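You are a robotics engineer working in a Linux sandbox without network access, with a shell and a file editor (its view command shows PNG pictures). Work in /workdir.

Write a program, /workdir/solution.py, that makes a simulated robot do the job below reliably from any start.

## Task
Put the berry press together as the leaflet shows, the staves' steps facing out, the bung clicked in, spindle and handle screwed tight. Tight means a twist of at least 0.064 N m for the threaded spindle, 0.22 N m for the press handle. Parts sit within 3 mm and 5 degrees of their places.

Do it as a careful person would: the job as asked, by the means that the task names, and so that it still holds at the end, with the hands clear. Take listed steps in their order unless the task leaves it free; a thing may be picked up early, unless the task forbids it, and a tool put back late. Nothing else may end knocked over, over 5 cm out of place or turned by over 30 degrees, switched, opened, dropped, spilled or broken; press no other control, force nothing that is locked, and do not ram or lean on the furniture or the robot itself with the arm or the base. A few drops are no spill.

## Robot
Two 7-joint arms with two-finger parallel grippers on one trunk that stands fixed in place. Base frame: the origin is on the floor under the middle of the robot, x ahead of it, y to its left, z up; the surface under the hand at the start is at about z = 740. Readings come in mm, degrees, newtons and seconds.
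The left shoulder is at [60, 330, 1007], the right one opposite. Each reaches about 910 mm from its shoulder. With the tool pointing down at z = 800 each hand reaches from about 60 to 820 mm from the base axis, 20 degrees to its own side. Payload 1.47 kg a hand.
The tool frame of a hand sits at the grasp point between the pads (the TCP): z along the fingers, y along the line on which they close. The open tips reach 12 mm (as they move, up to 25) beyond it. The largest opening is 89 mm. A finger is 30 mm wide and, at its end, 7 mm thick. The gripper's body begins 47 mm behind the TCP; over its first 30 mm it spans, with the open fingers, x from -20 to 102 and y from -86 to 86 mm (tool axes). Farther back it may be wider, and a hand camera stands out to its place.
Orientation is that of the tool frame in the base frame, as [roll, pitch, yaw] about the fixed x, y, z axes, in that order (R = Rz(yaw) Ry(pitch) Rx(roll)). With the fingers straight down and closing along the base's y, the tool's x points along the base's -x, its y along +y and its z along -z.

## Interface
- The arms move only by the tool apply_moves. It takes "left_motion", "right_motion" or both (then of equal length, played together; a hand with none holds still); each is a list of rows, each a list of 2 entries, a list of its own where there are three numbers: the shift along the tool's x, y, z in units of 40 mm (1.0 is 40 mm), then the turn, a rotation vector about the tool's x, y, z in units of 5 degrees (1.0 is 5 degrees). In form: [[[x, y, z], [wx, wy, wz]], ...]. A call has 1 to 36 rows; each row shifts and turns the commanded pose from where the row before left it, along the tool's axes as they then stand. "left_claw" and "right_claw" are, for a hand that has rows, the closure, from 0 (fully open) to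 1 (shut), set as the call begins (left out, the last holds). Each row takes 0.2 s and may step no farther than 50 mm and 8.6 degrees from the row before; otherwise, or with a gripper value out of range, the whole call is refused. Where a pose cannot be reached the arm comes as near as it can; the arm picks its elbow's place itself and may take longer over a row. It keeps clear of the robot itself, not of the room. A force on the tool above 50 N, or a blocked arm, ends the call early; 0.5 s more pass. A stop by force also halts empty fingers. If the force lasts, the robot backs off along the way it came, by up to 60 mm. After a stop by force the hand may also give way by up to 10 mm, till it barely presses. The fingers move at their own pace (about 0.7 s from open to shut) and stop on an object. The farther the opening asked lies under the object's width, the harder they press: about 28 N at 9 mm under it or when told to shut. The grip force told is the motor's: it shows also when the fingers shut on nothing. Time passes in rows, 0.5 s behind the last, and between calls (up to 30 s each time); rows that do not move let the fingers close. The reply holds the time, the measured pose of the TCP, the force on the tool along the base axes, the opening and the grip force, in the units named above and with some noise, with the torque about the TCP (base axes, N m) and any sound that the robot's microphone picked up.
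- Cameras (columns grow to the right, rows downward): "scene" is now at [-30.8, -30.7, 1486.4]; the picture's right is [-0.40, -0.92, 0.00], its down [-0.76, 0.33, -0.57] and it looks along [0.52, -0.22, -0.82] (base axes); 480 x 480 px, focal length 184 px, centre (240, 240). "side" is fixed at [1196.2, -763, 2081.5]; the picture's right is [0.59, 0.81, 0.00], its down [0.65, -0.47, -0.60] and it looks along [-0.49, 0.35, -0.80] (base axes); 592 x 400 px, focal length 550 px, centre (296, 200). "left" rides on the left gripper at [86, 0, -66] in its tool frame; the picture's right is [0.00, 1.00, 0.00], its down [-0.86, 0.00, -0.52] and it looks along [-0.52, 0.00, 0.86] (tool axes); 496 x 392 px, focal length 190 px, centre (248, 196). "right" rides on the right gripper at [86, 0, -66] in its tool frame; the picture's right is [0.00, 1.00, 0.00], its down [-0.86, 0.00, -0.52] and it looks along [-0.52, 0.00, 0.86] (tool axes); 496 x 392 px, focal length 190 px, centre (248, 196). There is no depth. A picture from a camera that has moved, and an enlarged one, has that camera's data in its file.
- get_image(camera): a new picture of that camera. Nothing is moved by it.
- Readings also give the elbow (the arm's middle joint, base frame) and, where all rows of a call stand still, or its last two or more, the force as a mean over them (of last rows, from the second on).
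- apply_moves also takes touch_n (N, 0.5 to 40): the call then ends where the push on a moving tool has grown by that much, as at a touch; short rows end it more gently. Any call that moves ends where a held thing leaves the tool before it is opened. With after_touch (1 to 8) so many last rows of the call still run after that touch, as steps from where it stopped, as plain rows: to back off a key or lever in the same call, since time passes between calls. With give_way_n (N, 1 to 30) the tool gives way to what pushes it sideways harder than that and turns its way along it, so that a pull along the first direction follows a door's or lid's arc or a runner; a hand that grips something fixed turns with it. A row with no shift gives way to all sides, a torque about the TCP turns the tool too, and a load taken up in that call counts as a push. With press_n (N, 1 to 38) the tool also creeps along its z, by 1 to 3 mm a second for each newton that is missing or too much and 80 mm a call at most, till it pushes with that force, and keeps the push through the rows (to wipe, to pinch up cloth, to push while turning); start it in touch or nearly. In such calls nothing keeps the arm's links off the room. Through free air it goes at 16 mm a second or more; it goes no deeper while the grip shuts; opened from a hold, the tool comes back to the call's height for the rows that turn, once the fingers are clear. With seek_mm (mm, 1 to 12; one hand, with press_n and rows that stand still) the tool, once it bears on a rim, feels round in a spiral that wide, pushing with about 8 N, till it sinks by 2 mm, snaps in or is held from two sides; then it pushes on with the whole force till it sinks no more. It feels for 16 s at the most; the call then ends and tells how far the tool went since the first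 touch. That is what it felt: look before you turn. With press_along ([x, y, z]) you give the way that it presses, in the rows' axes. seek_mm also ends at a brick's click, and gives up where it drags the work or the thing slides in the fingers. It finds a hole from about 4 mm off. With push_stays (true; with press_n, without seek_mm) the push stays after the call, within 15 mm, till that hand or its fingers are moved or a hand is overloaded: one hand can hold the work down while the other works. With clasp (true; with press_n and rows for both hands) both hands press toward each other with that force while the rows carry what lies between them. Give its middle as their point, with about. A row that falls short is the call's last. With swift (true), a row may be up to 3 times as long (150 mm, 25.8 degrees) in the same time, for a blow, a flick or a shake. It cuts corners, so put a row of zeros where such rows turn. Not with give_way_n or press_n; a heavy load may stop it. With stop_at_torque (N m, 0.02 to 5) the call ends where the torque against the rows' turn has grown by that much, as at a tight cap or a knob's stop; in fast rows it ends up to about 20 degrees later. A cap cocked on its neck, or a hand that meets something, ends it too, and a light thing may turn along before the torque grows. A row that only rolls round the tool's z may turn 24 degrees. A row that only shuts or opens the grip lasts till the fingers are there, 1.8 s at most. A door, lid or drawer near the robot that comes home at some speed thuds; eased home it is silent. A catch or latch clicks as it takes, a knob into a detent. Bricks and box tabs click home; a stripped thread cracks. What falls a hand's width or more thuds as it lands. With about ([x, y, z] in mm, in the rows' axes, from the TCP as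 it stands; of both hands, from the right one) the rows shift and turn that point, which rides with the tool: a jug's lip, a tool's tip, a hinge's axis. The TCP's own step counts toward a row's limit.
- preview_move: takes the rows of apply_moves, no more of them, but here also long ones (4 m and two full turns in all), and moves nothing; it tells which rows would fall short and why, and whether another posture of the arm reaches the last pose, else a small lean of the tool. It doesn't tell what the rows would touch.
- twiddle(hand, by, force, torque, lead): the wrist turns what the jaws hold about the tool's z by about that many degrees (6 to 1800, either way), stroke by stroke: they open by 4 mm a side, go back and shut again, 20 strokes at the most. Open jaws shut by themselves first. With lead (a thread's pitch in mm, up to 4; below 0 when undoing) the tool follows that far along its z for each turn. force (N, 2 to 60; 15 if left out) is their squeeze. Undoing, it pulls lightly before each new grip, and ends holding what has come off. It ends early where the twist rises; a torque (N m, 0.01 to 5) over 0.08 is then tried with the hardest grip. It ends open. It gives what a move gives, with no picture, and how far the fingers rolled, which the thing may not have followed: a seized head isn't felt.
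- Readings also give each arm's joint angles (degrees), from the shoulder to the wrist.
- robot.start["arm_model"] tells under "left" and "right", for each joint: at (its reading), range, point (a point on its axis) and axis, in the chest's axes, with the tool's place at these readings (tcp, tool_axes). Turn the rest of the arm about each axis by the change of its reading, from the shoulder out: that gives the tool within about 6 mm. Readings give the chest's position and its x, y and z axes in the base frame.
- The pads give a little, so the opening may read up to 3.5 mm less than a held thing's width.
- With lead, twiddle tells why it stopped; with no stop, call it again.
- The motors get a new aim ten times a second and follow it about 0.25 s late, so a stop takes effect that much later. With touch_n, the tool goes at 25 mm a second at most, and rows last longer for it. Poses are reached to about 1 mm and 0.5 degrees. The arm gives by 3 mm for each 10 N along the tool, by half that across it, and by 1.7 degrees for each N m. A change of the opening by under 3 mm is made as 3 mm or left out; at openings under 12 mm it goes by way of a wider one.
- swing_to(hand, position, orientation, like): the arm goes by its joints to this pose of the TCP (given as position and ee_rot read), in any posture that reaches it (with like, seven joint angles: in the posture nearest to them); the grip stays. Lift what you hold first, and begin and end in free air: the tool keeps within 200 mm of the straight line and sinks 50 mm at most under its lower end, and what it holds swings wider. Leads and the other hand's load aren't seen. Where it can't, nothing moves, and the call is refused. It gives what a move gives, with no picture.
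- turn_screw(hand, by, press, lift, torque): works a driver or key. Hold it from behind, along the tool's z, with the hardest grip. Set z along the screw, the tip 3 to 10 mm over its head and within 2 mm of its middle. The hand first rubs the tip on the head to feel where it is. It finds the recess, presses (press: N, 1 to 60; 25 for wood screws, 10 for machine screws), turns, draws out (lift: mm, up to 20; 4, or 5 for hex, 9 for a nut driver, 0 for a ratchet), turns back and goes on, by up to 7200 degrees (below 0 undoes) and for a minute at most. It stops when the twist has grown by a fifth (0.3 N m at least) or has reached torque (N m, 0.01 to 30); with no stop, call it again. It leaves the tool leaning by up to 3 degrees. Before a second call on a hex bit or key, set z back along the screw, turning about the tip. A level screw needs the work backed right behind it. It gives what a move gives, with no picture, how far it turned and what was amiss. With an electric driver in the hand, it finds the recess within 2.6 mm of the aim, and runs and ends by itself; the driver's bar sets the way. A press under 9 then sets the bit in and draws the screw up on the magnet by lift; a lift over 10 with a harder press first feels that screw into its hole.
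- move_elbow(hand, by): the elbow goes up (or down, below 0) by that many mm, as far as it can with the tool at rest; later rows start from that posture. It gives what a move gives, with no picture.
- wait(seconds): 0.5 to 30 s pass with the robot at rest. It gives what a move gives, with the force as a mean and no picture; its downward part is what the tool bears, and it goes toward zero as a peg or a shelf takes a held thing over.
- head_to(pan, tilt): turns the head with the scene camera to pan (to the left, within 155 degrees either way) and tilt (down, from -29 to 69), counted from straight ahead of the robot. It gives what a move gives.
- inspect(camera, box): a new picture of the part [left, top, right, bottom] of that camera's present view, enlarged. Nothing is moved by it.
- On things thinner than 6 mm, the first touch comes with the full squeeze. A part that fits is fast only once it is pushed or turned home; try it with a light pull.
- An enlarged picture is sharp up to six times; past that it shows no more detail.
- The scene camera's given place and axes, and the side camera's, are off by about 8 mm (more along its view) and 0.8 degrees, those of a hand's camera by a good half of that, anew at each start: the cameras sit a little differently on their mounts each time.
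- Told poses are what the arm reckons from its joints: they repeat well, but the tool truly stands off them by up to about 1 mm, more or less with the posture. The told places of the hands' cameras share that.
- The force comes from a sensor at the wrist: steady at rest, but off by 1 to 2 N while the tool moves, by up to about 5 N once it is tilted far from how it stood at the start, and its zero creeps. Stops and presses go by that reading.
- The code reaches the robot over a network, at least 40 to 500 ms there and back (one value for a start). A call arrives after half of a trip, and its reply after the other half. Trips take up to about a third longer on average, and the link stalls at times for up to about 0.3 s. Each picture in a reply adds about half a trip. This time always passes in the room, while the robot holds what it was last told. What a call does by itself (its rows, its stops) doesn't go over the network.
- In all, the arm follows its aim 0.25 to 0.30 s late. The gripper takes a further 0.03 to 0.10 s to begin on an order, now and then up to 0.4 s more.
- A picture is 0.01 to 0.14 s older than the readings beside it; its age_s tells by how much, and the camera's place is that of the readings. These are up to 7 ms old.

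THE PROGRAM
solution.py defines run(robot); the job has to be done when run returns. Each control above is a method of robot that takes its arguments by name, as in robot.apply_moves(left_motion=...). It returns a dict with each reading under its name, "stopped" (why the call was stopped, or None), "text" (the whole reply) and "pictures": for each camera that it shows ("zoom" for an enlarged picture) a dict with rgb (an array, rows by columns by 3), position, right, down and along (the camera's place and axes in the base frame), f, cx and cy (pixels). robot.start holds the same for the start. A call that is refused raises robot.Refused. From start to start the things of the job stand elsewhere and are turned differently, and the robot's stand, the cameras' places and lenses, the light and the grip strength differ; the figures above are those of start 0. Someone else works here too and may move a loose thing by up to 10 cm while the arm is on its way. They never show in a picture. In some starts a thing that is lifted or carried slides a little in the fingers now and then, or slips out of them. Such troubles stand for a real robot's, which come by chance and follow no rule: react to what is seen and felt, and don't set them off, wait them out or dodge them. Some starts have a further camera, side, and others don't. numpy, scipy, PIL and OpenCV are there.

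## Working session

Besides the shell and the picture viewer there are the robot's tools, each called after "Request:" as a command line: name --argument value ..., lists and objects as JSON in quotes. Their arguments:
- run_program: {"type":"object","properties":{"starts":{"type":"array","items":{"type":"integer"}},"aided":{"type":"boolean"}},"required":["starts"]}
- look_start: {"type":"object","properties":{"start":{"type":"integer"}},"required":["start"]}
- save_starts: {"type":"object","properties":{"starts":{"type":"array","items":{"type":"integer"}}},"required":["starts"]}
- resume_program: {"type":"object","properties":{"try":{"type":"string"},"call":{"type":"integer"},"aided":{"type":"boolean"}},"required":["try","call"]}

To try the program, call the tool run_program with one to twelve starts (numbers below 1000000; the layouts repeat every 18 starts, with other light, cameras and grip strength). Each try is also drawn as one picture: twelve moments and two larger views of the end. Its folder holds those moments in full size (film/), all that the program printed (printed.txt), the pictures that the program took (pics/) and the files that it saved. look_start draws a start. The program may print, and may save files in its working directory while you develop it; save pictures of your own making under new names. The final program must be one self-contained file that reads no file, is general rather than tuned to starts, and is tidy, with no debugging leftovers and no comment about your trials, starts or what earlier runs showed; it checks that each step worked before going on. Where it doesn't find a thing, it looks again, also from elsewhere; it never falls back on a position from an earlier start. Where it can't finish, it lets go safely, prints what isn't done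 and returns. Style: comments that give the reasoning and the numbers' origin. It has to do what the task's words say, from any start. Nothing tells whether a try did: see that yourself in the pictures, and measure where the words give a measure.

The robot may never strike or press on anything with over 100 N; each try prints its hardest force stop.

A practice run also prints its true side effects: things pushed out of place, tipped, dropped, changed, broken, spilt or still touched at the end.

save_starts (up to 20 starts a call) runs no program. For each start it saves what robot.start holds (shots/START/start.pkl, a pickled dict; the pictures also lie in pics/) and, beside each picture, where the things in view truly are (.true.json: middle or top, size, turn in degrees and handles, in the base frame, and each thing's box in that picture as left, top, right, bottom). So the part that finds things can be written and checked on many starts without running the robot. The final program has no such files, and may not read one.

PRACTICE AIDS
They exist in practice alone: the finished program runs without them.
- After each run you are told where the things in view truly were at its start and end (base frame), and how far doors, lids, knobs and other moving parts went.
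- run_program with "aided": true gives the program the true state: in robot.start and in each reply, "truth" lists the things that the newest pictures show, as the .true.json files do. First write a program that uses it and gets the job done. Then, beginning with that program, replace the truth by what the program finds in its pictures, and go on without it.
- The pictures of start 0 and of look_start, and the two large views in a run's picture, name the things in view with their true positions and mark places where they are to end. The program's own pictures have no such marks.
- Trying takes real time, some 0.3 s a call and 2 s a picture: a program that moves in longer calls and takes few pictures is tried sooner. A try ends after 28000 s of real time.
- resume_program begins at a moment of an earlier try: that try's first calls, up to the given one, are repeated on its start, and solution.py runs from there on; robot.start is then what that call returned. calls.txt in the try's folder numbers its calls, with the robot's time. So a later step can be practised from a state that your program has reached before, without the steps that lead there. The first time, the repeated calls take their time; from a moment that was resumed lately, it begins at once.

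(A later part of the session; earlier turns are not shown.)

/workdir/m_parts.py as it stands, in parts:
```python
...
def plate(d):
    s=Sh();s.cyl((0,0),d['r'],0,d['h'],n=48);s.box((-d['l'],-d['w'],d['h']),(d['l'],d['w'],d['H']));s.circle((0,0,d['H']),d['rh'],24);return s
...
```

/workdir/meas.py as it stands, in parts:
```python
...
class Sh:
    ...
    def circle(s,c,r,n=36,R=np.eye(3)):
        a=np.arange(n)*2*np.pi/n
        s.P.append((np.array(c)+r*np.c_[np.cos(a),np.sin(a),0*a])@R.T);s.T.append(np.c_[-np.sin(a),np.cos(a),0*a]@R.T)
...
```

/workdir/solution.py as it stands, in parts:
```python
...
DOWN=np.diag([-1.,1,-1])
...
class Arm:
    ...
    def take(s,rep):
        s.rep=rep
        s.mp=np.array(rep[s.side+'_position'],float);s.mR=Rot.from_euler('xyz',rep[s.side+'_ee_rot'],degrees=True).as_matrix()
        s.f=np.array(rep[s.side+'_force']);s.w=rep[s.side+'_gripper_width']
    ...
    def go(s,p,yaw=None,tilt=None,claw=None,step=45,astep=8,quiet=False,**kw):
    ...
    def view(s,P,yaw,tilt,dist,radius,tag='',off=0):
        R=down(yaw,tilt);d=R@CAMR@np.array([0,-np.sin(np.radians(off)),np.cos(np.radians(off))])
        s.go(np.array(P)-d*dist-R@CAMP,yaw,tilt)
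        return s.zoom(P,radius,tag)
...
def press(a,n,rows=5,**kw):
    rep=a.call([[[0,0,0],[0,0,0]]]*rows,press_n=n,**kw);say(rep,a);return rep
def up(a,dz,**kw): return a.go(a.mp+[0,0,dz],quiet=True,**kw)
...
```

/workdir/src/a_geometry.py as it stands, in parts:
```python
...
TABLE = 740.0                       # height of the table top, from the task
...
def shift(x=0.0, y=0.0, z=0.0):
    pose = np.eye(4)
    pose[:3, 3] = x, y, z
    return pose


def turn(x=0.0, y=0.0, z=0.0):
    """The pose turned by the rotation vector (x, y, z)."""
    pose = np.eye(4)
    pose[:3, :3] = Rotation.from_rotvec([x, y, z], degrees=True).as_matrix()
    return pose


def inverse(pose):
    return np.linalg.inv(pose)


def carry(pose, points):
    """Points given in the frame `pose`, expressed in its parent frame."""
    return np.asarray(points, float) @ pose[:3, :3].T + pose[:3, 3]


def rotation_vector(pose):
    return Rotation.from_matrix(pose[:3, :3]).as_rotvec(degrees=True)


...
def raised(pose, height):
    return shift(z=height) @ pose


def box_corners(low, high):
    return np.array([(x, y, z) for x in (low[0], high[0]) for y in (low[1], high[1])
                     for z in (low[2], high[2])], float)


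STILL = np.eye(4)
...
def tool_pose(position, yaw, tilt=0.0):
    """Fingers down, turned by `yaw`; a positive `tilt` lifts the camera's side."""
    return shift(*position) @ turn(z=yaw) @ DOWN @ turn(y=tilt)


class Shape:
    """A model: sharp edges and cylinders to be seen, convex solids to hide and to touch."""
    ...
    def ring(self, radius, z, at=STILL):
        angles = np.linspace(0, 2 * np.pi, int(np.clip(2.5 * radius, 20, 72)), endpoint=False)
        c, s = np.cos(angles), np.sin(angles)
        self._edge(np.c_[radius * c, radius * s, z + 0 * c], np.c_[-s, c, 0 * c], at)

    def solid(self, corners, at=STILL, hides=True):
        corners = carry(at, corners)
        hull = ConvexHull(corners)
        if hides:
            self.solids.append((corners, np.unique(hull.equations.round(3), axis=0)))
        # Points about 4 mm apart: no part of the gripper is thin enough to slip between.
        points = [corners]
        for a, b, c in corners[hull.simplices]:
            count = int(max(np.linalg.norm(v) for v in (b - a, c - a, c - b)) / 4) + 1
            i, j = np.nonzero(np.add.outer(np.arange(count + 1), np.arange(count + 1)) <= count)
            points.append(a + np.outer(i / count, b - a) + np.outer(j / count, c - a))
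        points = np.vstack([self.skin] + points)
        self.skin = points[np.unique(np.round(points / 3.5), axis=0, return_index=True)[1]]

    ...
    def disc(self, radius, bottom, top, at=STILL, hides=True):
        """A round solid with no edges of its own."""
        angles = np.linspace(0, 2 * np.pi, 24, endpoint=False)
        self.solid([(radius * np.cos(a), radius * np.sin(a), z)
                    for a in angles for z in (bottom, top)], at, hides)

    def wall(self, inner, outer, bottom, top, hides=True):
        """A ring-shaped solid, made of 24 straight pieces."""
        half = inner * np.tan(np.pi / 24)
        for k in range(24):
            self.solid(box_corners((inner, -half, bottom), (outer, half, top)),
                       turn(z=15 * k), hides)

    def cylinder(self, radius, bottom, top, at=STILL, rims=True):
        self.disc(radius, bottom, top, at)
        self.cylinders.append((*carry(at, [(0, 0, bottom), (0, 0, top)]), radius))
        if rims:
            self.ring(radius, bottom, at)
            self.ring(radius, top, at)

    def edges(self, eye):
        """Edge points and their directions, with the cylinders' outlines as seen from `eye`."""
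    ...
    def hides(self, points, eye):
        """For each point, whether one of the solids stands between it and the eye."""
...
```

```bash
cd /workdir && cat > src/b_parts.py <<'E'

# --------------------------------------------------------------------------------- parts
# Sizes were measured on the parts. Each model's origin is the middle of its underside when
# it stands as in the press.

ALONG_X = turn(y=90)                # lays a cylinder's axis along x


def base_shape():
    """The spout points along x."""
    shape = Shape(spacing=6)
    for k in range(10):
        pocket = turn(z=18 + 36 * k)
        for side in (-12.3, 12.3):
            shape.line((48, side, 40), (62, side, 40), pocket)
        for radius, half, z in ((65.3, 20, 42), (63, 12, 42), (46, 12, 41.3), (42.8, 12, 41.3)):
            shape.line((radius, -half, z), (radius, half, z), pocket)
        shape.solid(box_corners((42.8, -14, 20), (65.3, 14, 40)), pocket)
    shape.cylinder(9, 20, 50, rims=False)
    shape.ring(9, 50)
    shape.ring(4, 50)
    shape.ring(98.65, 30.1)
    shape.ring(94.5, 30.7)
    shape.ring(9.3, 24, shift(83))
    shape.ring(6.2, 24, shift(83))
    shape.cylinder(5.7, 98, 113, shift(z=9) @ ALONG_X, rims=False)
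    shape.ring(5.7, 113, shift(z=9) @ ALONG_X)
    shape.disc(98.6, 0, 20)
    shape.wall(94.5, 98.6, 20, 30.7, hides=False)
    shape.wall(63, 68, 38, 42, hides=False)
    return shape


def round_shape(radius, height, hole=None):
    shape = Shape()
    shape.cylinder(radius, 0, height)
    if hole:
        shape.ring(hole, height)
        shape.ring(hole, 0)
    return shape


def bung_shape():
    """A spool with a short peg under it."""
    shape = Shape(spacing=1.5)
    shape.cylinder(5.75, 0, 4.6, rims=False)
    shape.cylinder(8.55, 4.6, 8.5, rims=False)
    shape.cylinder(7.05, 12, 29, rims=False)
    shape.cylinder(8.55, 32.5, 36, rims=False)
    shape.disc(7, 8, 33)
    for radius, z in ((5.75, 0), (8.55, 4.6), (8.2, 36.4)):
        shape.ring(radius, z)
    return shape


def plate_shape():
    shape = round_shape(40.6, 15.5)
    shape.box((-35, -15.35, 15.5), (35, 15.35, 34))
    shape.ring(10.5, 34)
    return shape


def spindle_shape():
    shape = Shape()
    shape.cylinder(5.9, 8, 110, rims=False)
    shape.disc(4, 0, 113)
    shape.ring(4.8, 113)
    return shape


def stave_shape():
    """The step is on the +x side."""
    shape = Shape(spacing=4)
    outline = [(-7.4, 0), (7.4, 0), (7.4, 79.5), (1.45, 79.5), (1.45, 100.7), (-2, 104.6),
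               (-7.4, 104.6)]
    for (x0, z0), (x1, z1) in zip(outline, outline[1:] + outline[:1]):
        shape.line((x0, -11.9, z0), (x0, 11.9, z0))
        for y in (-11.9, 11.9):
            shape.line((x0, y, z0), (x1, y, z1))
    shape.solid(box_corners((-7.4, -11.9, 0), (7.4, 11.9, 79.5)))
    shape.solid([(x, y, z) for x, z in outline[3:] + [(-7.4, 78), (1.45, 78)]
                 for y in (-11.9, 11.9)])
    return shape


def hoop_shape():
    shape = Shape()
    for radius in (58, 60.7):
        shape.ring(radius, 0)
        shape.ring(radius, 16.9)
    shape.wall(58.1, 60.5, 0, 16.9)
    for side in (0, 180):
        shape.box((60.7, -7.5, 1.6), (88.3, 7.5, 15.5), turn(z=side))
    return shape


def block_shape():
    shape = Shape()
    shape.box((-33.8, -14.85, 0), (33.8, 14.85, 33.8))
    shape.ring(7.3, 33.8)
    shape.ring(7.3, 0)
    return shape


def handle_shape():
    """A threaded hub with two arms along x."""
    shape = round_shape(13.7, 26, 6.2)
    for side in (0, 180):
        arm = turn(z=side) @ shift(z=15.8) @ ALONG_X
        shape.cylinder(5.3, 14, 41, arm, rims=False)
        shape.cylinder(7.75, 45.5, 52, arm, rims=False)
        shape.disc(5.3, 41, 54.5, arm)
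        shape.line((54.5, -4, 15.8), (54.5, 4, 15.8), turn(z=side))
    return shape


def rack_shape():
    shape = Shape(spacing=6)
    shape.box((-48, -135, 0), (48, 135, 27.8))
    return shape


def leaflet_shape():
    """A board that leans back along x from its lower edge, on a foot plate."""
    shape = Shape(spacing=10)
    shape.line((0, -212, 1), (0, 212, 1))
    shape.line((149, -212, 272), (149, 212, 272))
    for y in (-212, 212):
        shape.line((0, y, 1), (149, y, 272))
    shape.solid([(x + depth, y, z) for x, z in ((0, 0), (149, 272)) for depth in (0, 4)
                 for y in (-212, 212)])
    shape.solid(box_corners((0, -212, 0), (190, 212, 2)))
    return shape


def tip_length(opening):
    """How far the fingertips reach beyond the TCP: the jaws swing on links."""
    return np.interp(opening, (0, 18, 31, 45, 62, 88.8), (24.7, 25.3, 25, 23.6, 21, 12.5))


PAD = 16.0                          # half the width of a finger


class Grip:
    """A way to hold a part: `tool` is the tool's pose in the part's frame."""

    def __init__(self, point, across, width, play, tilt=0.0, corner=0.0, cost=0.0):
        """The fingertips' edge, at `corner` from its middle, lies on `point`. With `across`
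        0 the jaws close along the part's y. `play` is the room on each side when letting go."""
        self.tool = tool_pose(point, across, tilt) @ shift(-corner, 0, -tip_length(width))
        self.width, self.cost = width, cost
        self.wide = min(width + 18, 88)
        self.loose = min(width + 2 * play, 88)


def grips_from_above(point, across, width, play, cost=0.0):
    """The straight grip, and leaning ones for a part that is hard to get at."""
    grips = [Grip(point, across, width, play, cost=cost)]
    for tilt in (15, -15, 30, -30):
        # The lower corner of the pad goes no deeper than the straight grip's edge.
        corner = carry(shift(*point) @ turn(z=across), (np.sign(tilt) * 9, 0, 0))
        grips.append(Grip(corner, across, width, play, tilt, -np.sign(tilt) * PAD,
                          cost + abs(tilt) / 5))
    return grips


def grips_when_lying(top, middle, across, width, below):
    """Grips for a part that lies on the side facing `across`, `below` mm under its axis.

    The first leans by 55 degrees, as far as the wrist clears the table; a quarter turn then
    stands the part up with the tool leaning 35 degrees the other way. The second is straight
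    down on the part's middle, to move it to where there is room for the first."""
    def near_table(point):
        return carry(shift(*point) @ turn(z=across), (min(below - 1.5, 12), 0, 0))
    return [Grip(near_table(top), across, width, 8, -35, -PAD, cost=8),
            Grip(near_table(middle), across, width, 6, -90, cost=8)]


class Kind:
    """What is known of one sort of thing."""

    def __init__(self, name, shape, colour, grips=(), fold=1, lying=(), lookalikes=(180,)):
        """`colour` is the logarithm of its red, green and blue over the table's. It looks the
        same `fold` times in a turn about z, and nearly so after the turns in `lookalikes`.
        `lying` lists the rotations, besides upright, in which it can rest."""
        self.name, self.shape, self.grips, self.fold = name, shape, list(grips), fold
        self.colour, self.lookalikes = np.array(colour), lookalikes
        self.symmetries = [turn(z=360 * k / fold) for k in range(fold)]
        self.rests = [STILL]
        for rotation in lying:
            skin = carry(rotation, shape.skin)
            x, y, _ = (skin.min(0) + skin.max(0)) / 2
            self.rests.append(shift(-x, -y, -skin[:, 2].min()) @ rotation)
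        self.middle = (shape.skin.min(0) + shape.skin.max(0)) / 2
        self.radius = np.linalg.norm(shape.skin - self.middle, axis=1).max()


ROUND = 24                          # a round part is tried in steps of 15 degrees
ON_SIDE = [turn(y=90)]

BASE = Kind('base', base_shape(), (-0.6, -1.2, -0.7), lookalikes=range(36, 360, 36))
RACK = Kind('rack', rack_shape(), (-0.4, -0.5, -0.5))
LEAFLET = Kind('leaflet', leaflet_shape(), (0, 0.1, 0.4), lookalikes=())
HOLDER = Kind('spindle holder', round_shape(26.2, 30.7), (-0.3, -0.4, -0.4), fold=ROUND)
STAND = Kind('bung stand', round_shape(18, 10.7, 6.4), (-0.1, -0.2, -0.2), fold=ROUND)
BUNG = Kind('bung', bung_shape(), (0, 0.1, 0.3), fold=ROUND, lying=ON_SIDE,
            grips=grips_from_above((0, 0, 26), 0, 17, 6)
            + grips_when_lying((0, 0, 32), (0, 0, 26), 0, 17, 8.5))
PLATE = Kind('plate', plate_shape(), (-0.1, -0.1, -0.1), fold=2,
             grips=grips_from_above((0, 0, 19), 0, 31, 5))
SPINDLE = Kind('spindle', spindle_shape(), (-0.3, -0.1, 0.2), fold=ROUND, lying=ON_SIDE,
               grips=grips_from_above((0, 0, 88), 0, 11.5, 5)
               + grips_when_lying((0, 0, 95), (0, 0, 60), 0, 11.5, 5.9))
STAVE = Kind('stave', stave_shape(), (-0.4, -0.5, -0.5),
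             lying=[turn(y=90), turn(y=-90), turn(x=90), turn(x=-90)],
             grips=[grip for side in (0, 180) for grip in
                    grips_from_above((-3, 0, 84.6), side + 90, 9, 4.5)
                    + grips_when_lying((-3, 0, 94), (0, 0, 50), side + 90, 9, 11.9)[:1]
                    + grips_when_lying((0, 0, 94), (0, 0, 50), side + 90, 14.8, 11.9)[1:]
                    + grips_when_lying((0, 0, 90), (0, 0, 50), side, 23.8, 7.4)])
# The hoop goes on by a lug. Its wall serves to bring it nearer when no lug is in reach.
HOOP = Kind('hoop', hoop_shape(), (-1.4, -1.3, -0.9), fold=2,
            grips=grips_from_above((78, 0, 2), 0, 15.5, 6)
            + grips_from_above((78, 0, 2), 180, 15.5, 6, cost=1)
            + [Grip(carry(turn(z=angle), (58.3, 0, 2)), angle + side, 4.5, 8, cost=10)
               for angle in (45, 67, 90, 113, 135) for side in (90, 270)])
# The spindle's tip meets the palm unless the lower block is held by its top 6.5 mm.
BLOCK = Kind('block', block_shape(), (-0.9, -1.1, -0.8), fold=2,
             lying=[turn(x=90), turn(y=90)],
             grips=grips_from_above((0, 0, 15), 0, 30, 4)
             + grips_from_above((0, 0, 27.3), 0, 30, 4, cost=2)
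             + grips_from_above((0, 0, 15), 90, 67.6, 5, cost=6)
             + [grip for side in (0, 180) for grip in
                grips_when_lying((0, 0, 24), (0, 0, 17), side + 90, 67.6, 14.85)
                + grips_when_lying((0, 0, 24), (0, 0, 17), side, 30, 33.8)])
WASHER = Kind('washer', round_shape(20.6, 11.2, 6.7), (-0.6, -0.4, 0.0), fold=ROUND,
              grips=grips_from_above((0, 0, 2), 0, 41, 5))
HANDLE = Kind('handle', handle_shape(), (-0.4, -1.0, -0.6), fold=2,
              grips=grips_from_above((0, 0, 6), 0, 28, 5))

RACK_SLOTS = [shift(x, 54 * k, 6) for x in (25, -25) for k in range(-2, 3)]
HOLDER_SLOT = shift(z=4.8)


class Thing:
    """One thing on the table, in a hand or in the press."""

    def __init__(self, kind, pose, host=None):
        """With a `host` (the rack, the holder or the base) it moves along with that."""
        self.kind, self.host, self.riders = kind, None, []
        self.local = pose
        self.put(pose, host)

    @property
    def pose(self):
        return self.host.pose @ self.local if self.host else self.local

    @pose.setter
    def pose(self, pose):
        self.local = inverse(self.host.pose) @ pose if self.host else pose

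    def put(self, pose, host=None):
        if self.host:
            self.host.riders.remove(self)
        self.host = host
        if host:
            host.riders.append(self)
        self.pose = pose

    @property
    def middle(self):
        return carry(self.pose, self.kind.middle)

    def skin(self):
        return carry(self.pose, self.kind.shape.skin)

E
cat > src/c_arm.py <<'E'

# ----------------------------------------------------------------------------------- arm

FULL_OPENING = 88.8
# The hand camera in the tool frame, from the task: columns right, down, along, position.
CAMERA = np.array([[0, -0.8556, -0.5176, 86], [1, 0, 0, 0], [0, -0.5176, 0.8556, -66],
                   [0, 0, 0, 1]])
# From the arm model: the two long links, and the wrist's centre behind and beside the TCP.
UPPER_ARM, FOREARM, WRIST_BEHIND, WRIST_ASIDE = 297.7, 351.2, 247.0, 76.0


def gripper_boxes(opening):
    """The hand as boxes (low corner, high corner) in the tool frame, for y >= 0 only: it is
    symmetric. The first five are one finger with its links, then comes the palm."""
    half, tip = opening / 2, tip_length(opening)
    return np.array([
        [(-PAD, half, tip - 8), (PAD, half + 7, tip)],
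        [(-PAD, half, tip - 40), (PAD, half + 12, tip - 8)],
        [(-PAD, half, tip - 47), (PAD, half + 17, tip - 34)],
        [(-19, half, tip - 56), (19, min(half + 34, 80), tip - 47)],
        [(-20, min(half, 20), -75), (20, min(half + 50, 86), tip - 56)],
        [(-22, -50, -70), (30, 50, -46.5)],
        [(-42, -64, -165), (42, 64, -66)],              # body
        [(62, -27, -125), (120, 27, -50)],              # camera
        [(-62, -30, -126), (-33, 30, -73)],             # connector
        [(-62, -62, -300), (62, 62, -150)],             # flange
        [(-115, -115, -300), (115, 115, -205)],         # wrist, whichever way it is offset
    ], float)


class Arm:
    """One arm, with its latest readings and its camera."""

    def __init__(self, robot, side):
        self.robot, self.side = robot, side
        self.sign = 1 if side == 'left' else -1
        self.shoulder = np.array([60, 330 * self.sign, 1007.0])
        self.mount = STILL          # the camera's true pose in the frame of its told one
        self.calibrated = False
        self.table_colour = None
        self.read(robot.start)

    def read(self, reply):
        self.reply = reply
        self.tool = shift(*reply[self.side + '_position'])
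        self.tool[:3, :3] = Rotation.from_euler('xyz', reply[self.side + '_ee_rot'],
                                                degrees=True).as_matrix()
        self.force = np.array(reply[self.side + '_force'])
        self.opening = reply[self.side + '_gripper_width']
        return reply

    # --- reach

    def azimuth(self, pose):
        x, y = pose[:2, 3] - self.shoulder[:2]
        return np.degrees(np.arctan2(y, x))

    def wrist(self, pose):
        """From the shoulder to the wrist's centre, with the elbow up."""
        axis = pose[:3, 2]
        behind = pose[:3, 3] - WRIST_BEHIND * axis - self.shoulder
        aside = behind - axis * (behind @ axis)
        return behind - WRIST_ASIDE * aside / max(np.linalg.norm(aside), 1e-6)

    def split(self, pose):
        """The pose's lean (a rotation vector) and its yaw counted from the arm's direction."""
        pivot = np.cross((0, 0, -1), pose[:3, 2])
        size = np.linalg.norm(pivot)
        lean = pivot / max(size, 1e-9) * np.degrees(np.arctan2(size, -pose[2, 2]))
        upright = turn(*-lean) @ pose
        yaw = np.degrees(np.arctan2(-upright[0, 1], upright[1, 1]))
        return lean, (yaw - self.azimuth(pose)) % 360

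    def strain(self, pose):
        """0 for an easy pose, growing toward the arm's limits, infinite beyond them."""
        stretch = np.linalg.norm(self.wrist(pose))
        # The last joint's stops lie at yaws of 5 and 355 when the elbow is up.
        winding = abs(self.split(pose)[1] - 180)
        if not 135 < stretch < UPPER_ARM + FOREARM - 9 or winding > 160:
            return np.inf
        return (max(0, stretch - 610) / 10 + max(0, 220 - stretch) / 20
                + max(0, winding - 110) / 15)

    # --- moving

    def path(self, start, end, step=45.0, from_here=False):
        """Poses on the straight way, turning so that the last joint never meets its stop."""
        (lean0, yaw0), (lean1, yaw1) = self.split(start), self.split(end)
        if from_here:
            joint = self.reply[self.side + '_joint angles'][6]
            yaw0 += 360 * round((180 + self.sign * joint - yaw0) / 360)
        if gap(start, end)[1] < 15 and abs(yaw1 - yaw0) > 300:
            yaw1 += 360 * round((yaw0 - yaw1) / 360)
        yaw0, yaw1 = yaw0 + self.azimuth(start), yaw1 + self.azimuth(end)
        way = end[:3, 3] - start[:3, 3]
        angle = abs(yaw1 - yaw0) + np.linalg.norm(lean1 - lean0)
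        count = int(max(np.linalg.norm(way) / step, angle / 8)) + 1
        return [shift(*start[:3, 3] + s * way) @ turn(*lean0 + s * (lean1 - lean0))
                @ turn(z=yaw0 + s * (yaw1 - yaw0)) @ DOWN
                for s in np.arange(1, count + 1) / count]

    def rows(self, poses):
        """The rows that lead through the poses, in units of 40 mm and 5 degrees."""
        steps = [inverse(a) @ b for a, b in zip([self.tool] + poses, poses)]
        return [[(s[:3, 3] / 40).tolist(), (rotation_vector(s) / 5).tolist()] for s in steps]

    def play(self, rows, opening=None, **options):
        """Run the rows. Returns why they were stopped, or None."""
        if opening is not None:
            options[self.side + '_claw'] = float(np.clip(1 - opening / FULL_OPENING, 0, 1))
        for first in range(0, len(rows), 36):
            options[self.side + '_motion'] = rows[first:first + 36]
            if self.read(self.robot.apply_moves(**options))['stopped']:
                break
        return self.reply['stopped']

    def move(self, *stops, step=45.0, **options):
        poses = self.path(self.tool, stops[0], step, from_here=True)
        for start, end in zip(stops, stops[1:]):
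            poses += self.path(start, end, step)
        return self.play(self.rows(poses), **options)

    def settle(self, pose, tolerance=0.5):
        """Go there and take out the error that the joints' friction leaves."""
        for _ in range(3):
            distance, angle = gap(self.tool, pose)
            if distance < tolerance and angle < 0.4:
                break
            self.move(pose)

    def jaws(self, opening):
        self.play([[[0, 0, 0], [0, 0, 0]]], opening)

    def lift_elbow(self):
        """The elbow sags sideways over many moves, which would eat up the joints' ranges."""
        wrist = self.wrist(self.tool)
        length = np.linalg.norm(wrist)
        along = (UPPER_ARM ** 2 - FOREARM ** 2 + length ** 2) / (2 * length)
        rise = wrist[2] / length
        highest = (self.shoulder[2] + along * rise
                   + np.sqrt(max(0, (UPPER_ARM ** 2 - along ** 2) * (1 - rise ** 2))))
        sag = highest - self.reply[self.side + '_elbow'][2]
        if sag > 45:
            try:
                self.read(self.robot.move_elbow(hand=self.side, by=float(min(sag, 150))))
            except self.robot.Refused:
                pass

    # --- looking

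    def camera(self):
        return self.tool @ CAMERA @ self.mount

    def aim(self, point, distance, yaw, tilt):
        """The tool's pose from which the camera looks straight at `point`."""
        camera = tool_pose((0, 0, 0), yaw, tilt) @ CAMERA
        return tool_pose(point - distance * camera[:3, 2] - camera[:3, 3], yaw, tilt)

    def picture(self, box=None):
        if box is None:
            data = self.robot.get_image(camera=self.side)['pictures'][self.side]
        else:
            data = self.robot.inspect(camera=self.side, box=box)['pictures']['zoom']
        return Picture(self, data)

    def close_up(self, point, radius):
        """A picture enlarged on the ball of that radius."""
        whole = self.robot.start['pictures'][self.side]
        height, width = whole['rgb'].shape[:2]
        x, y, depth = carry(inverse(self.camera()), point)
        scale = whole['f'] / max(depth, 30)
        half_v = np.clip(scale * radius, height / 12, height / 2)    # sharp up to six times
        half_u = half_v * width / height
        u = np.clip(whole['cx'] + scale * x, half_u, width - half_u)
        v = np.clip(whole['cy'] + scale * y, half_v, height - half_v)
        return self.picture([round(u - half_u), round(v - half_v),
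                             round(u + half_u), round(v + half_v)])

    def quarters(self):
        """The whole view in four enlarged pictures that overlap a little."""
        height, width = self.robot.start['pictures'][self.side]['rgb'].shape[:2]
        w, h = round(0.54 * width), round(0.54 * height)
        return [self.picture([u, v, u + w, v + h])
                for u in (0, width - w) for v in (0, height - h)]

E
cat > src/d_vision.py <<'E'

# -------------------------------------------------------------------------------- vision

class Picture:
    """A hand camera's picture, with where it was taken from."""

    def __init__(self, arm, data):
        self.arm, self.opening = arm, arm.opening
        self.told = np.eye(4)
        self.told[:3] = np.c_[data['right'], data['down'], data['along'], data['position']]
        # Arrays count from the first pixel's middle, the camera's data from its corner.
        self.lens = np.array([[data['f'], 0, data['cx'] - 0.5],
                              [0, data['f'], data['cy'] - 0.5], [0, 0, 1]])
        # The root evens out the grain and gives edges in the shade their due.
        self.image = cv2.GaussianBlur(16 * np.sqrt(data['rgb'].astype(np.float32) + 4),
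                                      (0, 0), 0.8)
        self.grain = float(np.median(np.linalg.norm(np.diff(self.image, axis=1), axis=2)))

    @property
    def camera(self):
        return self.told @ self.arm.mount

    def project(self, points):
        """Pixel coordinates and depths."""
        rays = carry(inverse(self.camera), points) @ self.lens.T
        return rays[:, :2] / np.maximum(rays[:, 2:], 1.0), rays[:, 2]

    def open_view(self, things=()):
        """A mask of the pixels that show neither the hand nor any of the things."""
        mask = np.ones(self.image.shape[:2], np.uint8)
        tool = self.told @ inverse(CAMERA)
        bodies = [carry(tool, box_corners(low - 1, high + 1) * (1, side, 1))
                  for low, high in gripper_boxes(self.opening)[:6] for side in (1, -1)]
        bodies += [carry(thing.pose, corners) for thing in things
                   for corners, _ in thing.kind.shape.solids]
        for corners in bodies:
            pixels, depths = self.project(corners)
            if depths.min() > 1:
                outline = cv2.convexHull(np.clip(pixels, -3e4, 3e4).astype(np.int32))
                cv2.fillConvexPoly(mask, outline, 0)
        return cv2.erode(mask, np.ones((5, 5), np.uint8), borderValue=0)

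    def shows(self, points, others, mask):
        """For each point, whether it is in the open view and not behind one of `others`."""
        pixels, depths = self.project(points)
        height, width = mask.shape
        u, v = np.round(np.clip(pixels, 0, (width - 1, height - 1))).astype(int).T
        seen = (depths > 20) & (mask[v, u] > 0)
        eye = self.camera[:3, 3]
        for other in others:
            rays, toward = points - eye, other.middle - eye
            nearest = np.clip(rays @ toward / (rays ** 2).sum(1), 0, 1)[:, None] * rays
            near = seen & (np.linalg.norm(nearest - toward, axis=1) < other.kind.radius)
            if near.any():
                into = inverse(other.pose)
                seen[near] = ~other.kind.shape.hides(carry(into, points[near]), carry(into, eye))
        return seen

    def sample(self, pixels):
        pixels = pixels.astype(np.float32)
        return cv2.remap(self.image, pixels[..., 0], pixels[..., 1], cv2.INTER_CUBIC,
                         borderMode=cv2.BORDER_REPLICATE)

    def colours(self, points):
        """The logarithms of red, green and blue at these points."""
        return 2 * np.log(self.sample(self.project(points)[0][None])[0].clip(1) / 16)


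class Trace:
    """The visible model edges of some things, laid over one picture."""

    def __init__(self, picture, group, others):
        self.picture = picture
        eye = picture.camera[:3, 3]
        points, tangents = [], []
        for thing in group:
            p, t = thing.kind.shape.edges(carry(inverse(thing.pose), eye))
            points.append(carry(thing.pose, p))
            tangents.append(t @ thing.pose[:3, :3].T)
        points, tangents = np.vstack(points), np.vstack(tangents)
        blockers = group + [other for other in others if other not in group]
        seen = picture.shows(points, blockers, picture.open_view())
        self.points, self.tangents = points[seen], tangents[seen]

    def profiles(self, motion, reach):
        """With the things moved by `motion`, the contrast across each edge point for offsets
        of up to `reach` pixels, in half pixels; also the points, and the pixels by which each
        moves across its edge per mm along x, y and z."""
        points = carry(motion, self.points)
        pixels, _ = self.picture.project(points)
        along = self.picture.project(points + 0.1 * self.tangents @ motion[:3, :3].T)[0] - pixels
        along /= np.linalg.norm(along, axis=1, keepdims=True).clip(1e-9)
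        across = along[:, ::-1] * (1, -1)
        rates = np.stack([((self.picture.project(points + 0.1 * axis)[0] - pixels)
                           * across).sum(1) / 0.1 for axis in np.eye(3)], 1)
        offsets = np.arange(-2 * reach - 1, 2 * reach + 2) / 2
        line = pixels[:, None] + offsets[:, None] * across[:, None]
        values = sum(self.picture.sample(line + k * along[:, None]) for k in (-2, 0, 2)) / 3
        contrast = np.linalg.norm(values[:, 2:] - values[:, :-2], axis=2)
        return contrast, points, rates

    def clarity(self, contrast):
        """Contrast on a scale from 0 (grain) to 1 (a sure edge)."""
        return contrast ** 2 / (contrast ** 2 + (1.5 + 1.5 * self.picture.grain) ** 2)


def twist_rates(points, rates, frame):
    """Pixels per mm and per degree, for shifts along and turns about the axes of `frame`."""
    torque = np.cross(points - frame[:3, 3], rates) * np.pi / 180
    return np.hstack([rates @ frame[:3, :3], torque @ frame[:3, :3]])


def twisted(frame, twist):
    """The motion that shifts and turns along the axes of `frame`."""
    return frame @ shift(*twist[:3]) @ turn(*twist[3:]) @ inverse(frame)


def vote(traces, frame, spread):
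    """Of some thousand motions within +-`spread`, the one that lays most edges on contrast."""
    twists = np.random.default_rng(0).uniform(-1, 1, (4000, 6)) * spread
    twists[0] = 0
    grid = 2 / len(twists) ** (1 / np.count_nonzero(spread))    # their spacing, in spreads
    score = 0
    for trace in traces:
        _, points, rates = trace.profiles(STILL, 1)
        rates = twist_rates(points, rates, frame)
        extent = np.median(np.linalg.norm(rates * spread, axis=1))
        reach = int(min(2 * extent + 4, 120))
        clarity = trace.clarity(trace.profiles(STILL, reach)[0]).astype(np.float32)
        # Peaks count, not busy areas; they are widened so that the samples cannot miss them.
        width = max(2.0, grid * extent)
        clarity = (cv2.GaussianBlur(clarity, (0, 1), width)
                   - 0.7 * cv2.GaussianBlur(clarity, (0, 1), 3 * width))
        some = np.arange(0, len(points), len(points) // 400 + 1)
        columns = np.round(2 * (twists @ rates[some].T + reach)).clip(0, 4 * reach).astype(int)
        score = score + clarity[some, columns].mean(1) * len(points)
    return twisted(frame, twists[np.argmax(score)])


def matches(trace, motion, reach):
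    """For each edge point the offset to the picture's edge nearest to it, and its weight."""
    contrast, points, rates = trace.profiles(motion, reach)
    offsets = np.arange(-2 * reach + 1, 2 * reach) / 2
    before, middle, after = contrast[:, :-2], contrast[:, 1:-1], contrast[:, 2:]
    peaks = middle * (middle >= before) * (middle > after)
    best = (np.arange(len(points)), (peaks * np.exp(-1.4 * (offsets / reach) ** 2)).argmax(1))
    bend = np.minimum(before[best] - 2 * middle[best] + after[best], -1e-6)
    found = offsets[best[1]] + np.clip((before[best] - after[best]) / bend / 4, -0.25, 0.25)
    return found, trace.clarity(peaks[best]), points, rates


def fit(group, pictures, others, spread, frame=None, mount_spread=None, search=True):
    """Move the things of `group` together so that their edges fit the pictures.

    `spread` is how far off they may be along and about the axes of `frame` (by default the
    room's axes, at the first thing). With `mount_spread` the camera's mount is fitted too.
    Returns the share of the edges that the pictures bear out."""
    if frame is None:
        frame = shift(*group[0].middle)
    spread = np.array(spread, float)

    def traces():
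        return [t for t in (Trace(p, group, others) for p in pictures) if len(t.points) > 8]

    def apply(motion):
        for thing, pose in [(thing, motion @ thing.pose) for thing in group]:
            thing.pose = pose

    for scale in (1, 0.3) if search else ():
        found = traces()
        if found:
            apply(vote(found, frame, spread * scale))
    found, motion = traces(), STILL
    if not found:
        return 0.0
    spreads = np.r_[spread, np.zeros(6) if mount_spread is None else mount_spread]
    so_far = np.zeros(12)
    for reach in (5, 4, 3, 2, 2):
        offsets, weights, rates = [], [], []
        for trace in found:
            offset, weight, points, rate = matches(trace, motion, reach)
            offsets.append(offset)
            weights.append(weight)
            rates.append(np.hstack([twist_rates(points, rate, frame),
                                    -twist_rates(points, rate, trace.picture.camera)]))
        offsets, weights = np.concatenate(offsets), np.concatenate(weights)
        rates, step = np.vstack(rates) * spreads, np.zeros(12)
        for _ in range(4):          # least squares, with stray matches weighted down
            trust = weights / (1 + ((offsets - rates @ step) / (reach / 3)) ** 2)
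            stiffness = 4.0         # how hard each freedom is drawn to where it began
            step = np.linalg.solve(rates.T * trust @ rates + stiffness * np.eye(12),
                                   rates.T * trust @ offsets - stiffness * so_far)
        so_far += step
        step = step * spreads
        motion = twisted(frame, step[:6]) @ motion
        if mount_spread is not None:
            arm = pictures[0].arm
            arm.mount = arm.mount @ shift(*step[6:9]) @ turn(*step[9:])
    apply(motion)
    return support(group, pictures, others)


def support(group, pictures, others):
    """The share of the visible model edges that lie on an edge of the pictures."""
    votes = [np.zeros(10)]          # so that a few chance matches do not make a high share
    for picture in pictures:
        trace = Trace(picture, group, others)
        if len(trace.points):
            offset, weight, _, rates = matches(trace, STILL, 4)
            allowed = 0.8 + 0.3 * np.linalg.norm(rates, axis=1)     # a pixel, and 0.3 mm
            votes.append(weight * np.exp(-0.5 * (offset / allowed) ** 2))
    return float(np.concatenate(votes).mean())


def colour_of(thing, pictures, others):
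    """The thing's median colour over the table's, as logarithms; None if it is out of view."""
    points = thing.skin()
    points = points[::len(points) // 600 + 1]
    blockers = [thing] + [other for other in others if other is not thing]
    colours = []
    for picture in pictures:
        seen = picture.shows(points, blockers, picture.open_view())
        if seen.any():
            colours.append(picture.colours(points[seen]) - picture.arm.table_colour)
    return np.median(np.vstack(colours), 0) if colours else None


class TopView:
    """Pictures laid flat on planes over a part of the table, to search them for a shape."""
    CELL = 2.0

    def __init__(self, pictures, low, high, known=()):
        self.pictures, self.low = pictures, np.array(low, float)
        self.size = tuple(((high - self.low) / self.CELL).astype(int) + 1)
        self.masks = [picture.open_view(known) for picture in pictures]
        self.layers = {}

    def layer(self, height):
        """Edge directions in the plane at that height, as (cos, sin) of twice their angle."""
        if height not in self.layers:
            plane = np.array([[self.CELL, 0, self.low[0]], [0, self.CELL, self.low[1]],
                              [0, 0, TABLE + height], [0, 0, 1]])
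            total, count = 0, 0.3
            for picture, mask in zip(self.pictures, self.masks):
                warp = picture.lens @ (inverse(picture.camera) @ plane)[:3]
                flags = cv2.WARP_INVERSE_MAP | cv2.INTER_LINEAR
                per_cell = picture.lens[0, 0] * self.CELL / (picture.camera[2, 3] - TABLE)
                image = cv2.GaussianBlur(picture.image, (0, 0), max(0.3 * per_cell, 0.1))
                flat = cv2.warpPerspective(image, warp, self.size, flags=flags)
                valid = cv2.warpPerspective(mask, warp, self.size, flags=flags)
                valid = cv2.erode(valid, np.ones((3, 3), np.uint8)).astype(np.float32)
                dx, dy = (cv2.Sobel(flat, -1, k, 1 - k, scale=1 / 8) for k in (1, 0))
                xx, yy, xy = (dx * dx).sum(2), (dy * dy).sum(2), (dx * dy).sum(2)
                total = total + np.stack([xx - yy, 2 * xy]) * valid / (xx + yy + 25)
                count = count + valid
            self.layers[height] = [cv2.GaussianBlur(f, (0, 0), 0.8) for f in total / count]
        return self.layers[height]

    def candidates(self, shapes, yaws, number):
        """The best places for the level edges of `shapes`, a list of (shape, pose on the
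        table at the origin). Returns poses to multiply those by, best first."""
        eye = np.array([0, 0, 3000.0])
        points, tangents = [], []
        for shape, pose in shapes:
            p, t = shape.edges(carry(inverse(pose), eye))
            seen = ~shape.hides(p, carry(inverse(pose), eye))
            points.append(carry(pose, p[seen]))
            tangents.append(t[seen] @ pose[:3, :3].T)
        points, tangents = np.vstack(points), np.vstack(tangents)
        level = (abs(tangents[:, 2]) < 0.3) & (points[:, 2] > 0.5)
        points, tangents = points[level], tangents[level]
        heights = np.round(points[:, 2] / 4) * 4
        half = int(np.linalg.norm(points[:, :2], axis=1).max() / self.CELL) + 2
        scores = []
        for yaw in yaws:
            cells = np.round(carry(turn(z=yaw), points) / self.CELL).astype(int) + half
            angle = 2 * (np.arctan2(tangents[:, 1], tangents[:, 0]) + np.radians(yaw + 90))
            score = 0
            for height in np.unique(heights):
                here = heights == height
                for field, wave in zip(self.layer(height), (np.cos, np.sin)):
                    kernel = np.zeros((2 * half + 1,) * 2, np.float32)
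                    np.add.at(kernel, (cells[here, 1], cells[here, 0]), wave(angle[here]))
                    score = score + cv2.filter2D(field, -1, kernel,
                                                 borderType=cv2.BORDER_CONSTANT)
            scores.append(score)
        best, which = np.max(scores, 0), np.argmax(scores, 0)
        poses = []
        for _ in range(number):
            row, column = np.unravel_index(best.argmax(), best.shape)
            x, y = self.low + self.CELL * np.array([column, row])
            poses.append(shift(x, y, TABLE) @ turn(z=yaws[which[row, column]]))
            cv2.circle(best, (int(column), int(row)), 7, -np.inf, -1)
        return poses

E
cat > build.sh <<'E'
#!/bin/bash
cd /workdir; cat src/*.py > core.py; cat core.py "$@" > solution.py; python3 -m pyflakes solution.py 2>/dev/null
E
chmod +x build.sh; ./build.sh; time python3 -c "
from core import *
for k in (BASE,RACK,LEAFLET,HOLDER,STAND,BUNG,PLATE,SPINDLE,STAVE,HOOP,BLOCK,WASHER,HANDLE): print(k.name,len(k.shape.points),len(k.shape.skin),len(k.shape.solids),len(k.grips),k.radius.round())
"
```

```text
base 469 9384 13 0 109.0
rack 260 5560 1 0 144.0
leaflet 144 34924 2 0 269.0
spindle holder 130 794 1 0 30.0
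bung stand 130 266 1 0 19.0
bung 61 227 5 7 20.0
plate 326 1654 2 5 44.0
spindle 20 580 2 7 57.0
stave 147 595 2 18 54.0
hoop 432 1394 26 20 89.0
block 208 846 1 23 41.0
washer 142 370 1 5 21.0
handle 112 714 7 5 55.0
real	0m1.371s
user	0m1.146s
sys	0m0.153s
```

```bash
cd /workdir && python3 - <<'E'
import re
s=open('src/a_geometry.py').read()
s=s.replace("""        # Points about 4 mm apart: no part of the gripper is thin enough to slip between.
        points = [corners]
        for a, b, c in corners[hull.simplices]:
            count = int(max(np.linalg.norm(v) for v in (b - a, c - a, c - b)) / 4) + 1
""","""        # Points on its faces, so close that no part of the gripper slips between them.
        points, pitch = [corners], max(4.0, 0.8 * self.spacing)
        for a, b, c in corners[hull.simplices]:
            count = int(max(np.linalg.norm(v) for v in (b - a, c - a, c - b)) / pitch) + 1
""").replace("np.round(points / 3.5)","np.round(points / pitch)")
open('src/a_geometry.py','w').write(s)
E
cat >> src/d_vision.py <<'E'

def on_table(xy, degrees):
    """How far off a thing that rests on the table may be: it can only slide and spin."""
    return xy, xy, 0, 0, 0, degrees


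def sharpest(pictures, point, number):
    """The pictures that show the point largest."""
    scales = []
    for picture in pictures:
        if picture.shows(point[None], (), picture.open_view())[0]:
            scales.append((picture.lens[0, 0] / picture.project([point])[1][0], picture))
    return [picture for _, picture in sorted(scales, key=lambda s: -s[0])[:number]]


def choose_lookalike(group, pictures, others, slack=3):
    """Try the turns after which the thing looks nearly the same, and keep the best."""
    start, (x, y, _) = [thing.pose for thing in group], group[0].middle
    if group[0].kind is BASE:
        x, y = start[0][:2, 3]      # its axis: the spout puts its middle off that
    results = []
    for angle in (0, *group[0].kind.lookalikes):
        for thing, pose in zip(group, start):
            thing.pose = shift(x, y) @ turn(z=angle) @ shift(-x, -y) @ pose
        score = fit(group, pictures, others, on_table(slack, 3), search=slack > 1)
        results.append((score, [thing.pose for thing in group]))
    score, poses = max(results, key=lambda result: result[0])
    for thing, pose in zip(group, poses):
        thing.pose = pose
    return score


def search(kind, view, known, rests=(STILL,), riders=(), number=5, height_slack=0):
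    """Candidates for a thing of that kind in a TopView, best first: (support, thing).
    `riders` lists (kind, pose) for what stands in it."""
    results = []
    for rest in rests:
        step = int(np.clip(200 / kind.radius, 2, 12))       # 3.5 mm at its far end
        span = 360 // kind.fold if rest is STILL else 360
        if kind.lookalikes and (span == 360):
            span = kind.lookalikes[0]
        yaws = [0] if kind.fold == ROUND and rest is STILL else np.arange(0, span, step)
        shapes = [(kind.shape, rest)] + [(k.shape, pose) for k, pose in riders]
        for pose in view.candidates(shapes, yaws, number):
            thing = Thing(kind, pose @ rest)
            group = [thing] + [Thing(k, thing.pose @ slot, thing) for k, slot in riders]
            pictures = sharpest(view.pictures, thing.middle, 4)
            if kind.radius > 100:   # too large for the pictures that show its middle
                pictures = view.pictures
            score = fit(group, pictures, known, (4, 4, height_slack, 0, 0, step))
            colour = colour_of(thing, pictures, group + list(known))
            results.append((score, thing, colour, pictures))
    return sorted(results, key=lambda result: -result[0])

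E
cat > src/f_job.py <<'E'

# ----------------------------------------------------------------------------------- job

HIGH = TABLE + 345                  # the hands clear the leaflet, the tallest thing, by 50 mm
AREA = (200, -900), (920, 480)      # where on the table the arms could reach anything


class Job:
    def __init__(self, robot):
        self.robot = robot
        self.right, self.left = Arm(robot, 'right'), Arm(robot, 'left')
        self.things = []
        self.base = None

    def park(self, arm):
        spot = shift(310, 520 * arm.sign, HIGH)
        arm.move(tool_pose(spot[:3, 3], arm.azimuth(spot) + 180 - 90 * arm.sign))

    def learn_table_colour(self, arm, picture):
        """Colours are judged against the table's, which cancels the light and the camera."""
        x, y = np.meshgrid(np.arange(280, 680, 10), np.arange(-700, 350, 10))
        points = np.c_[x.ravel(), y.ravel(), np.full(x.size, TABLE)]
        seen = picture.shows(points, (), picture.open_view())
        arm.table_colour = np.median(picture.colours(points[seen]), 0)

    def find_base(self):
        arm = self.right
        arm.move(raised(arm.tool, HIGH - arm.tool[2, 3]), opening=FULL_OPENING)
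        for y in (-250, 0, -500):
            arm.move(tool_pose((440, y, HIGH), 180, 20))
            picture = arm.picture()
            self.learn_table_colour(arm, picture)
            found = search(BASE, TopView([picture], *AREA), [], number=3, height_slack=25)
            print([(round(f[0], 2), f[1].pose[:3, 3].round(), f[2].round(2)) for f in found])
            self.base = found[0][1]
            self.things.append(self.base)
            return

    def calibrate(self, arm, views):
        base, known = self.base, self.base.pose
        pictures, places = [], []
        for pose in views:
            arm.move(pose)
            picture = arm.close_up(carry(known, (0, 0, 30)), 140)
            base.pose = known
            score = fit([base], [picture], self.things, (24, 24, 24, 0, 0, 5))
            print('view', round(score, 2), base.pose[:3, 3].round(1))
            pictures.append(picture)
            places.append(base.pose[:3, 3])
        rates = np.vstack([np.c_[np.eye(3), -picture.camera[:3, :3]] for picture in pictures])
        solution = np.linalg.lstsq(rates, np.concatenate(places), rcond=None)[0]
        base.pose = shift(*solution[:3] - base.pose[:3, 3]) @ base.pose
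        arm.mount = arm.mount @ shift(*solution[3:])
        print(solution.round(1))
        for _ in range(2):
            score = fit([base], pictures, self.things, (3, 3, 3, 0, 0, 2),
                        mount_spread=(3, 3, 3, 1, 1, 1), search=False)
            print(round(score, 2), base.pose[:3, 3].round(2), arm.mount[:3, 3].round(2), rotation_vector(arm.mount).round(2))
        print(choose_lookalike([base], pictures, self.things, 1), rotation_vector(base.pose).round(1))

    def start(self):
        self.park(self.left)
        self.find_base()
        middle = carry(self.base.pose, (0, 0, 30))
        middle[2] = TABLE + 30
        self.calibrate(self.right, [self.right.aim(middle, *view) for view in (
            (380, 215, 31), (255, 270, 0), (255, 180, 8), (245, 140, 31), (255, 80, 0))])
        self.right.move(raised(self.right.tool, HIGH - self.right.tool[2, 3]))
        for y in (-560, -250, 60):
            self.right.move(tool_pose((440, y, HIGH), 180, 20))
            self.right.quarters()
E
cat > dev/rec.py <<'E'

# ---- dev only: record pictures
import pickle
RAW=[]
_init=Picture.__init__
def _rec(self,arm,data):
    _init(self,arm,data);self.index=len(RAW)
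    RAW.append(dict(data=dict(data),side=arm.side,opening=arm.opening,tool=arm.tool,mount=arm.mount,table=arm.table_colour,truth=arm.reply.get('truth')))
Picture.__init__=_rec
def dump(**kw): pickle.dump(dict(raw=RAW,**kw),open('shots.pkl','wb'))
E
cat > dev/main_survey.py <<'E'
def run(robot):
    job=Job(robot)
    try: job.start()
    finally: dump(base=job.base.pose)
E
./build.sh dev/rec.py dev/main_survey.py
```

```text
(no output)
```

Request:
run_program --starts '[0,22]' --aided true

```text
start 0: the program ran to its end; ended at 44 s after 30 calls; force stops 0; side effects: none; picture: runs/020_start0/film.png
truly, at the start (base frame, mm): oak stave middle [495.0, 138.0, 798.0], turned 180.0 degrees; oak stave middle [495.0, 84.0, 798.0], turned 180.0 degrees; oak stave middle [495.0, 30.0, 798.0], turned 180.0 degrees; oak stave middle [495.0, -24.0, 798.0], turned 180.0 degrees; oak stave middle [495.0, -78.0, 798.0], turned 180.0 degrees; oak stave middle [545.0, 138.0, 798.0], turned 180.0 degrees; oak stave middle [545.0, 84.0, 798.0], turned 180.0 degrees; oak stave middle [545.0, 30.0, 798.0], turned 180.0 degrees; oak stave middle [545.0, -24.0, 798.0], turned 180.0 degrees; oak stave middle [545.0, -78.0, 798.0], turned 180.0 degrees; steel hoop middle [601.0, -513.0, 748.0], turned 4.0 degrees; pressing plate middle [309.0, -425.0, 757.0], turned -85.0 degrees; spacer block middle [388.0, -16.0, 757.0], turned -5.0 degrees; spacer block middle [669.0, 149.0, 757.0], turned 147.0 degrees; iron pressure washer middle [401.0, -401.0, 745.0], turned 76.0 degrees; threaded spindle middle [385.0, -549.0, 801.0], turned -76.0 degrees
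truly, at the end (base frame, mm): oak stave middle [495.0, 138.0, 798.0], turned 180.0 degrees; oak stave middle [495.0, 84.0, 798.0], turned 180.0 degrees; oak stave middle [495.0, 30.0, 798.0], turned 180.0 degrees; oak stave middle [495.0, -24.0, 798.0], turned 180.0 degrees; oak stave middle [495.0, -78.0, 798.0], turned 180.0 degrees; oak stave middle [545.0, 138.0, 798.0], turned 180.0 degrees; oak stave middle [545.0, 84.0, 798.0], turned 180.0 degrees; oak stave middle [545.0, 30.0, 798.0], turned 180.0 degrees; oak stave middle [545.0, -24.0, 798.0], turned 180.0 degrees; oak stave middle [545.0, -78.0, 798.0], turned 180.0 degrees; steel hoop middle [601.0, -513.0, 748.0], turned 4.0 degrees; pressing plate middle [309.0, -425.0, 757.0], turned -85.0 degrees; spacer block middle [388.0, -16.0, 757.0], turned -5.0 degrees; spacer block middle [669.0, 149.0, 757.0], turned 147.0 degrees; iron pressure washer middle [401.0, -401.0, 745.0], turned 76.0 degrees; threaded spindle middle [385.0, -549.0, 801.0], turned -76.0 degrees
[(0.6, array([ 454., -244.,  724.]), array([-0.35, -0.51, -0.23], dtype=float32)), (0.33, array([ 482., -262.,  740.]), array([-0.27, -0.38, -0.09], dtype=float32)), (0.31, array([ 429., -258.,  722.]), array([-0.32, -0.47, -0.19], dtype=float32))]
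view 0.58 [ 451.8 -244.5  725.6]
view 0.79 [ 448.4 -250.6  736.2]
view 0.75 [ 454.7 -244.5  736. ]
view 0.74 [ 458.8 -247.   736.5]
view 0.77 [ 460.1 -251.1  736.5]
[ 4.547e+02 -2.503e+02  7.359e+02  5.800e+00  2.000e-01 -1.800e+00]
0.76 [ 454.29 -250.33  739.24] [ 5.07  1.4  -2.84] [ 0.01  0.15 -0.24]
0.76 [ 454.29 -250.32  739.3 ] [ 5.06  1.47 -2.9 ] [ 0.02  0.16 -0.25]
0.8326324323409968 [  0.    0.  179.7]

start 22: the program ran to its end; ended at 49 s after 30 calls; force stops 0; side effects: none; picture: runs/020_start22/film.png
truly, at the start (base frame, mm): oak stave middle [544.0, 269.0, 798.0], turned -166.0 degrees; oak stave middle [558.0, 217.0, 798.0], turned -166.0 degrees; oak stave middle [571.0, 164.0, 798.0], turned -166.0 degrees; oak stave middle [585.0, 112.0, 798.0], turned -166.0 degrees; oak stave middle [598.0, 60.0, 798.0], turned -166.0 degrees; oak stave middle [592.0, 281.0, 798.0], turned -166.0 degrees; oak stave middle [606.0, 229.0, 798.0], turned -166.0 degrees; oak stave middle [619.0, 177.0, 798.0], turned -166.0 degrees; oak stave middle [633.0, 125.0, 798.0], turned -166.0 degrees; oak stave middle [646.0, 72.0, 798.0], turned -166.0 degrees; steel hoop middle [560.0, -394.0, 748.0], turned -93.0 degrees; pressing plate middle [413.0, -328.0, 757.0], turned 118.0 degrees; spacer block middle [367.0, 59.0, 757.0], turned -175.0 degrees; spacer block middle [647.0, -110.0, 757.0], turned -76.0 degrees; iron pressure washer middle [338.0, -471.0, 745.0], turned -5.0 degrees; threaded spindle middle [430.0, -530.0, 801.0], turned -92.0 degrees
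truly, at the end (base frame, mm): oak stave middle [544.0, 269.0, 798.0], turned -166.0 degrees; oak stave middle [558.0, 217.0, 798.0], turned -166.0 degrees; oak stave middle [571.0, 164.0, 798.0], turned -166.0 degrees; oak stave middle [585.0, 112.0, 798.0], turned -166.0 degrees; oak stave middle [598.0, 60.0, 798.0], turned -166.0 degrees; oak stave middle [592.0, 281.0, 798.0], turned -166.0 degrees; oak stave middle [606.0, 229.0, 798.0], turned -166.0 degrees; oak stave middle [619.0, 177.0, 798.0], turned -166.0 degrees; oak stave middle [633.0, 125.0, 798.0], turned -166.0 degrees; oak stave middle [646.0, 72.0, 798.0], turned -166.0 degrees; steel hoop middle [560.0, -394.0, 748.0], turned -93.0 degrees; pressing plate middle [413.0, -328.0, 757.0], turned 118.0 degrees; spacer block middle [367.0, 59.0, 757.0], turned -175.0 degrees; spacer block middle [647.0, -110.0, 757.0], turned -76.0 degrees; iron pressure washer middle [338.0, -471.0, 745.0], turned -5.0 degrees; threaded spindle middle [430.0, -530.0, 801.0], turned -92.0 degrees
[(0.55, array([ 501., -148.,  727.]), array([-0.47, -0.76, -0.46], dtype=float32)), (0.47, array([ 501., -153.,  734.]), array([-0.49, -0.77, -0.46], dtype=float32)), (0.35, array([ 488., -166.,  715.]), array([-0.47, -0.73, -0.41], dtype=float32))]
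view 0.73 [ 501.7 -151.4  733.5]
view 0.75 [ 503.7 -154.7  736.8]
view 0.73 [ 499.3 -148.   736. ]
view 0.6 [ 502.2 -146.3  723. ]
view 0.71 [ 506.  -143.3  736.8]
[ 5.051e+02 -1.491e+02  7.356e+02  5.000e-01 -4.900e+00 -4.100e+00]
0.74 [ 504.42 -148.91  739.78] [ 3.02 -2.52 -5.95] [ 0.17 -0.5   0.4 ]
0.74 [ 504.4  -148.9   739.94] [ 3.12 -2.32 -6.12] [ 0.19 -0.52  0.5 ]
0.8113276965090155 [  0.    0.  178.9]
```

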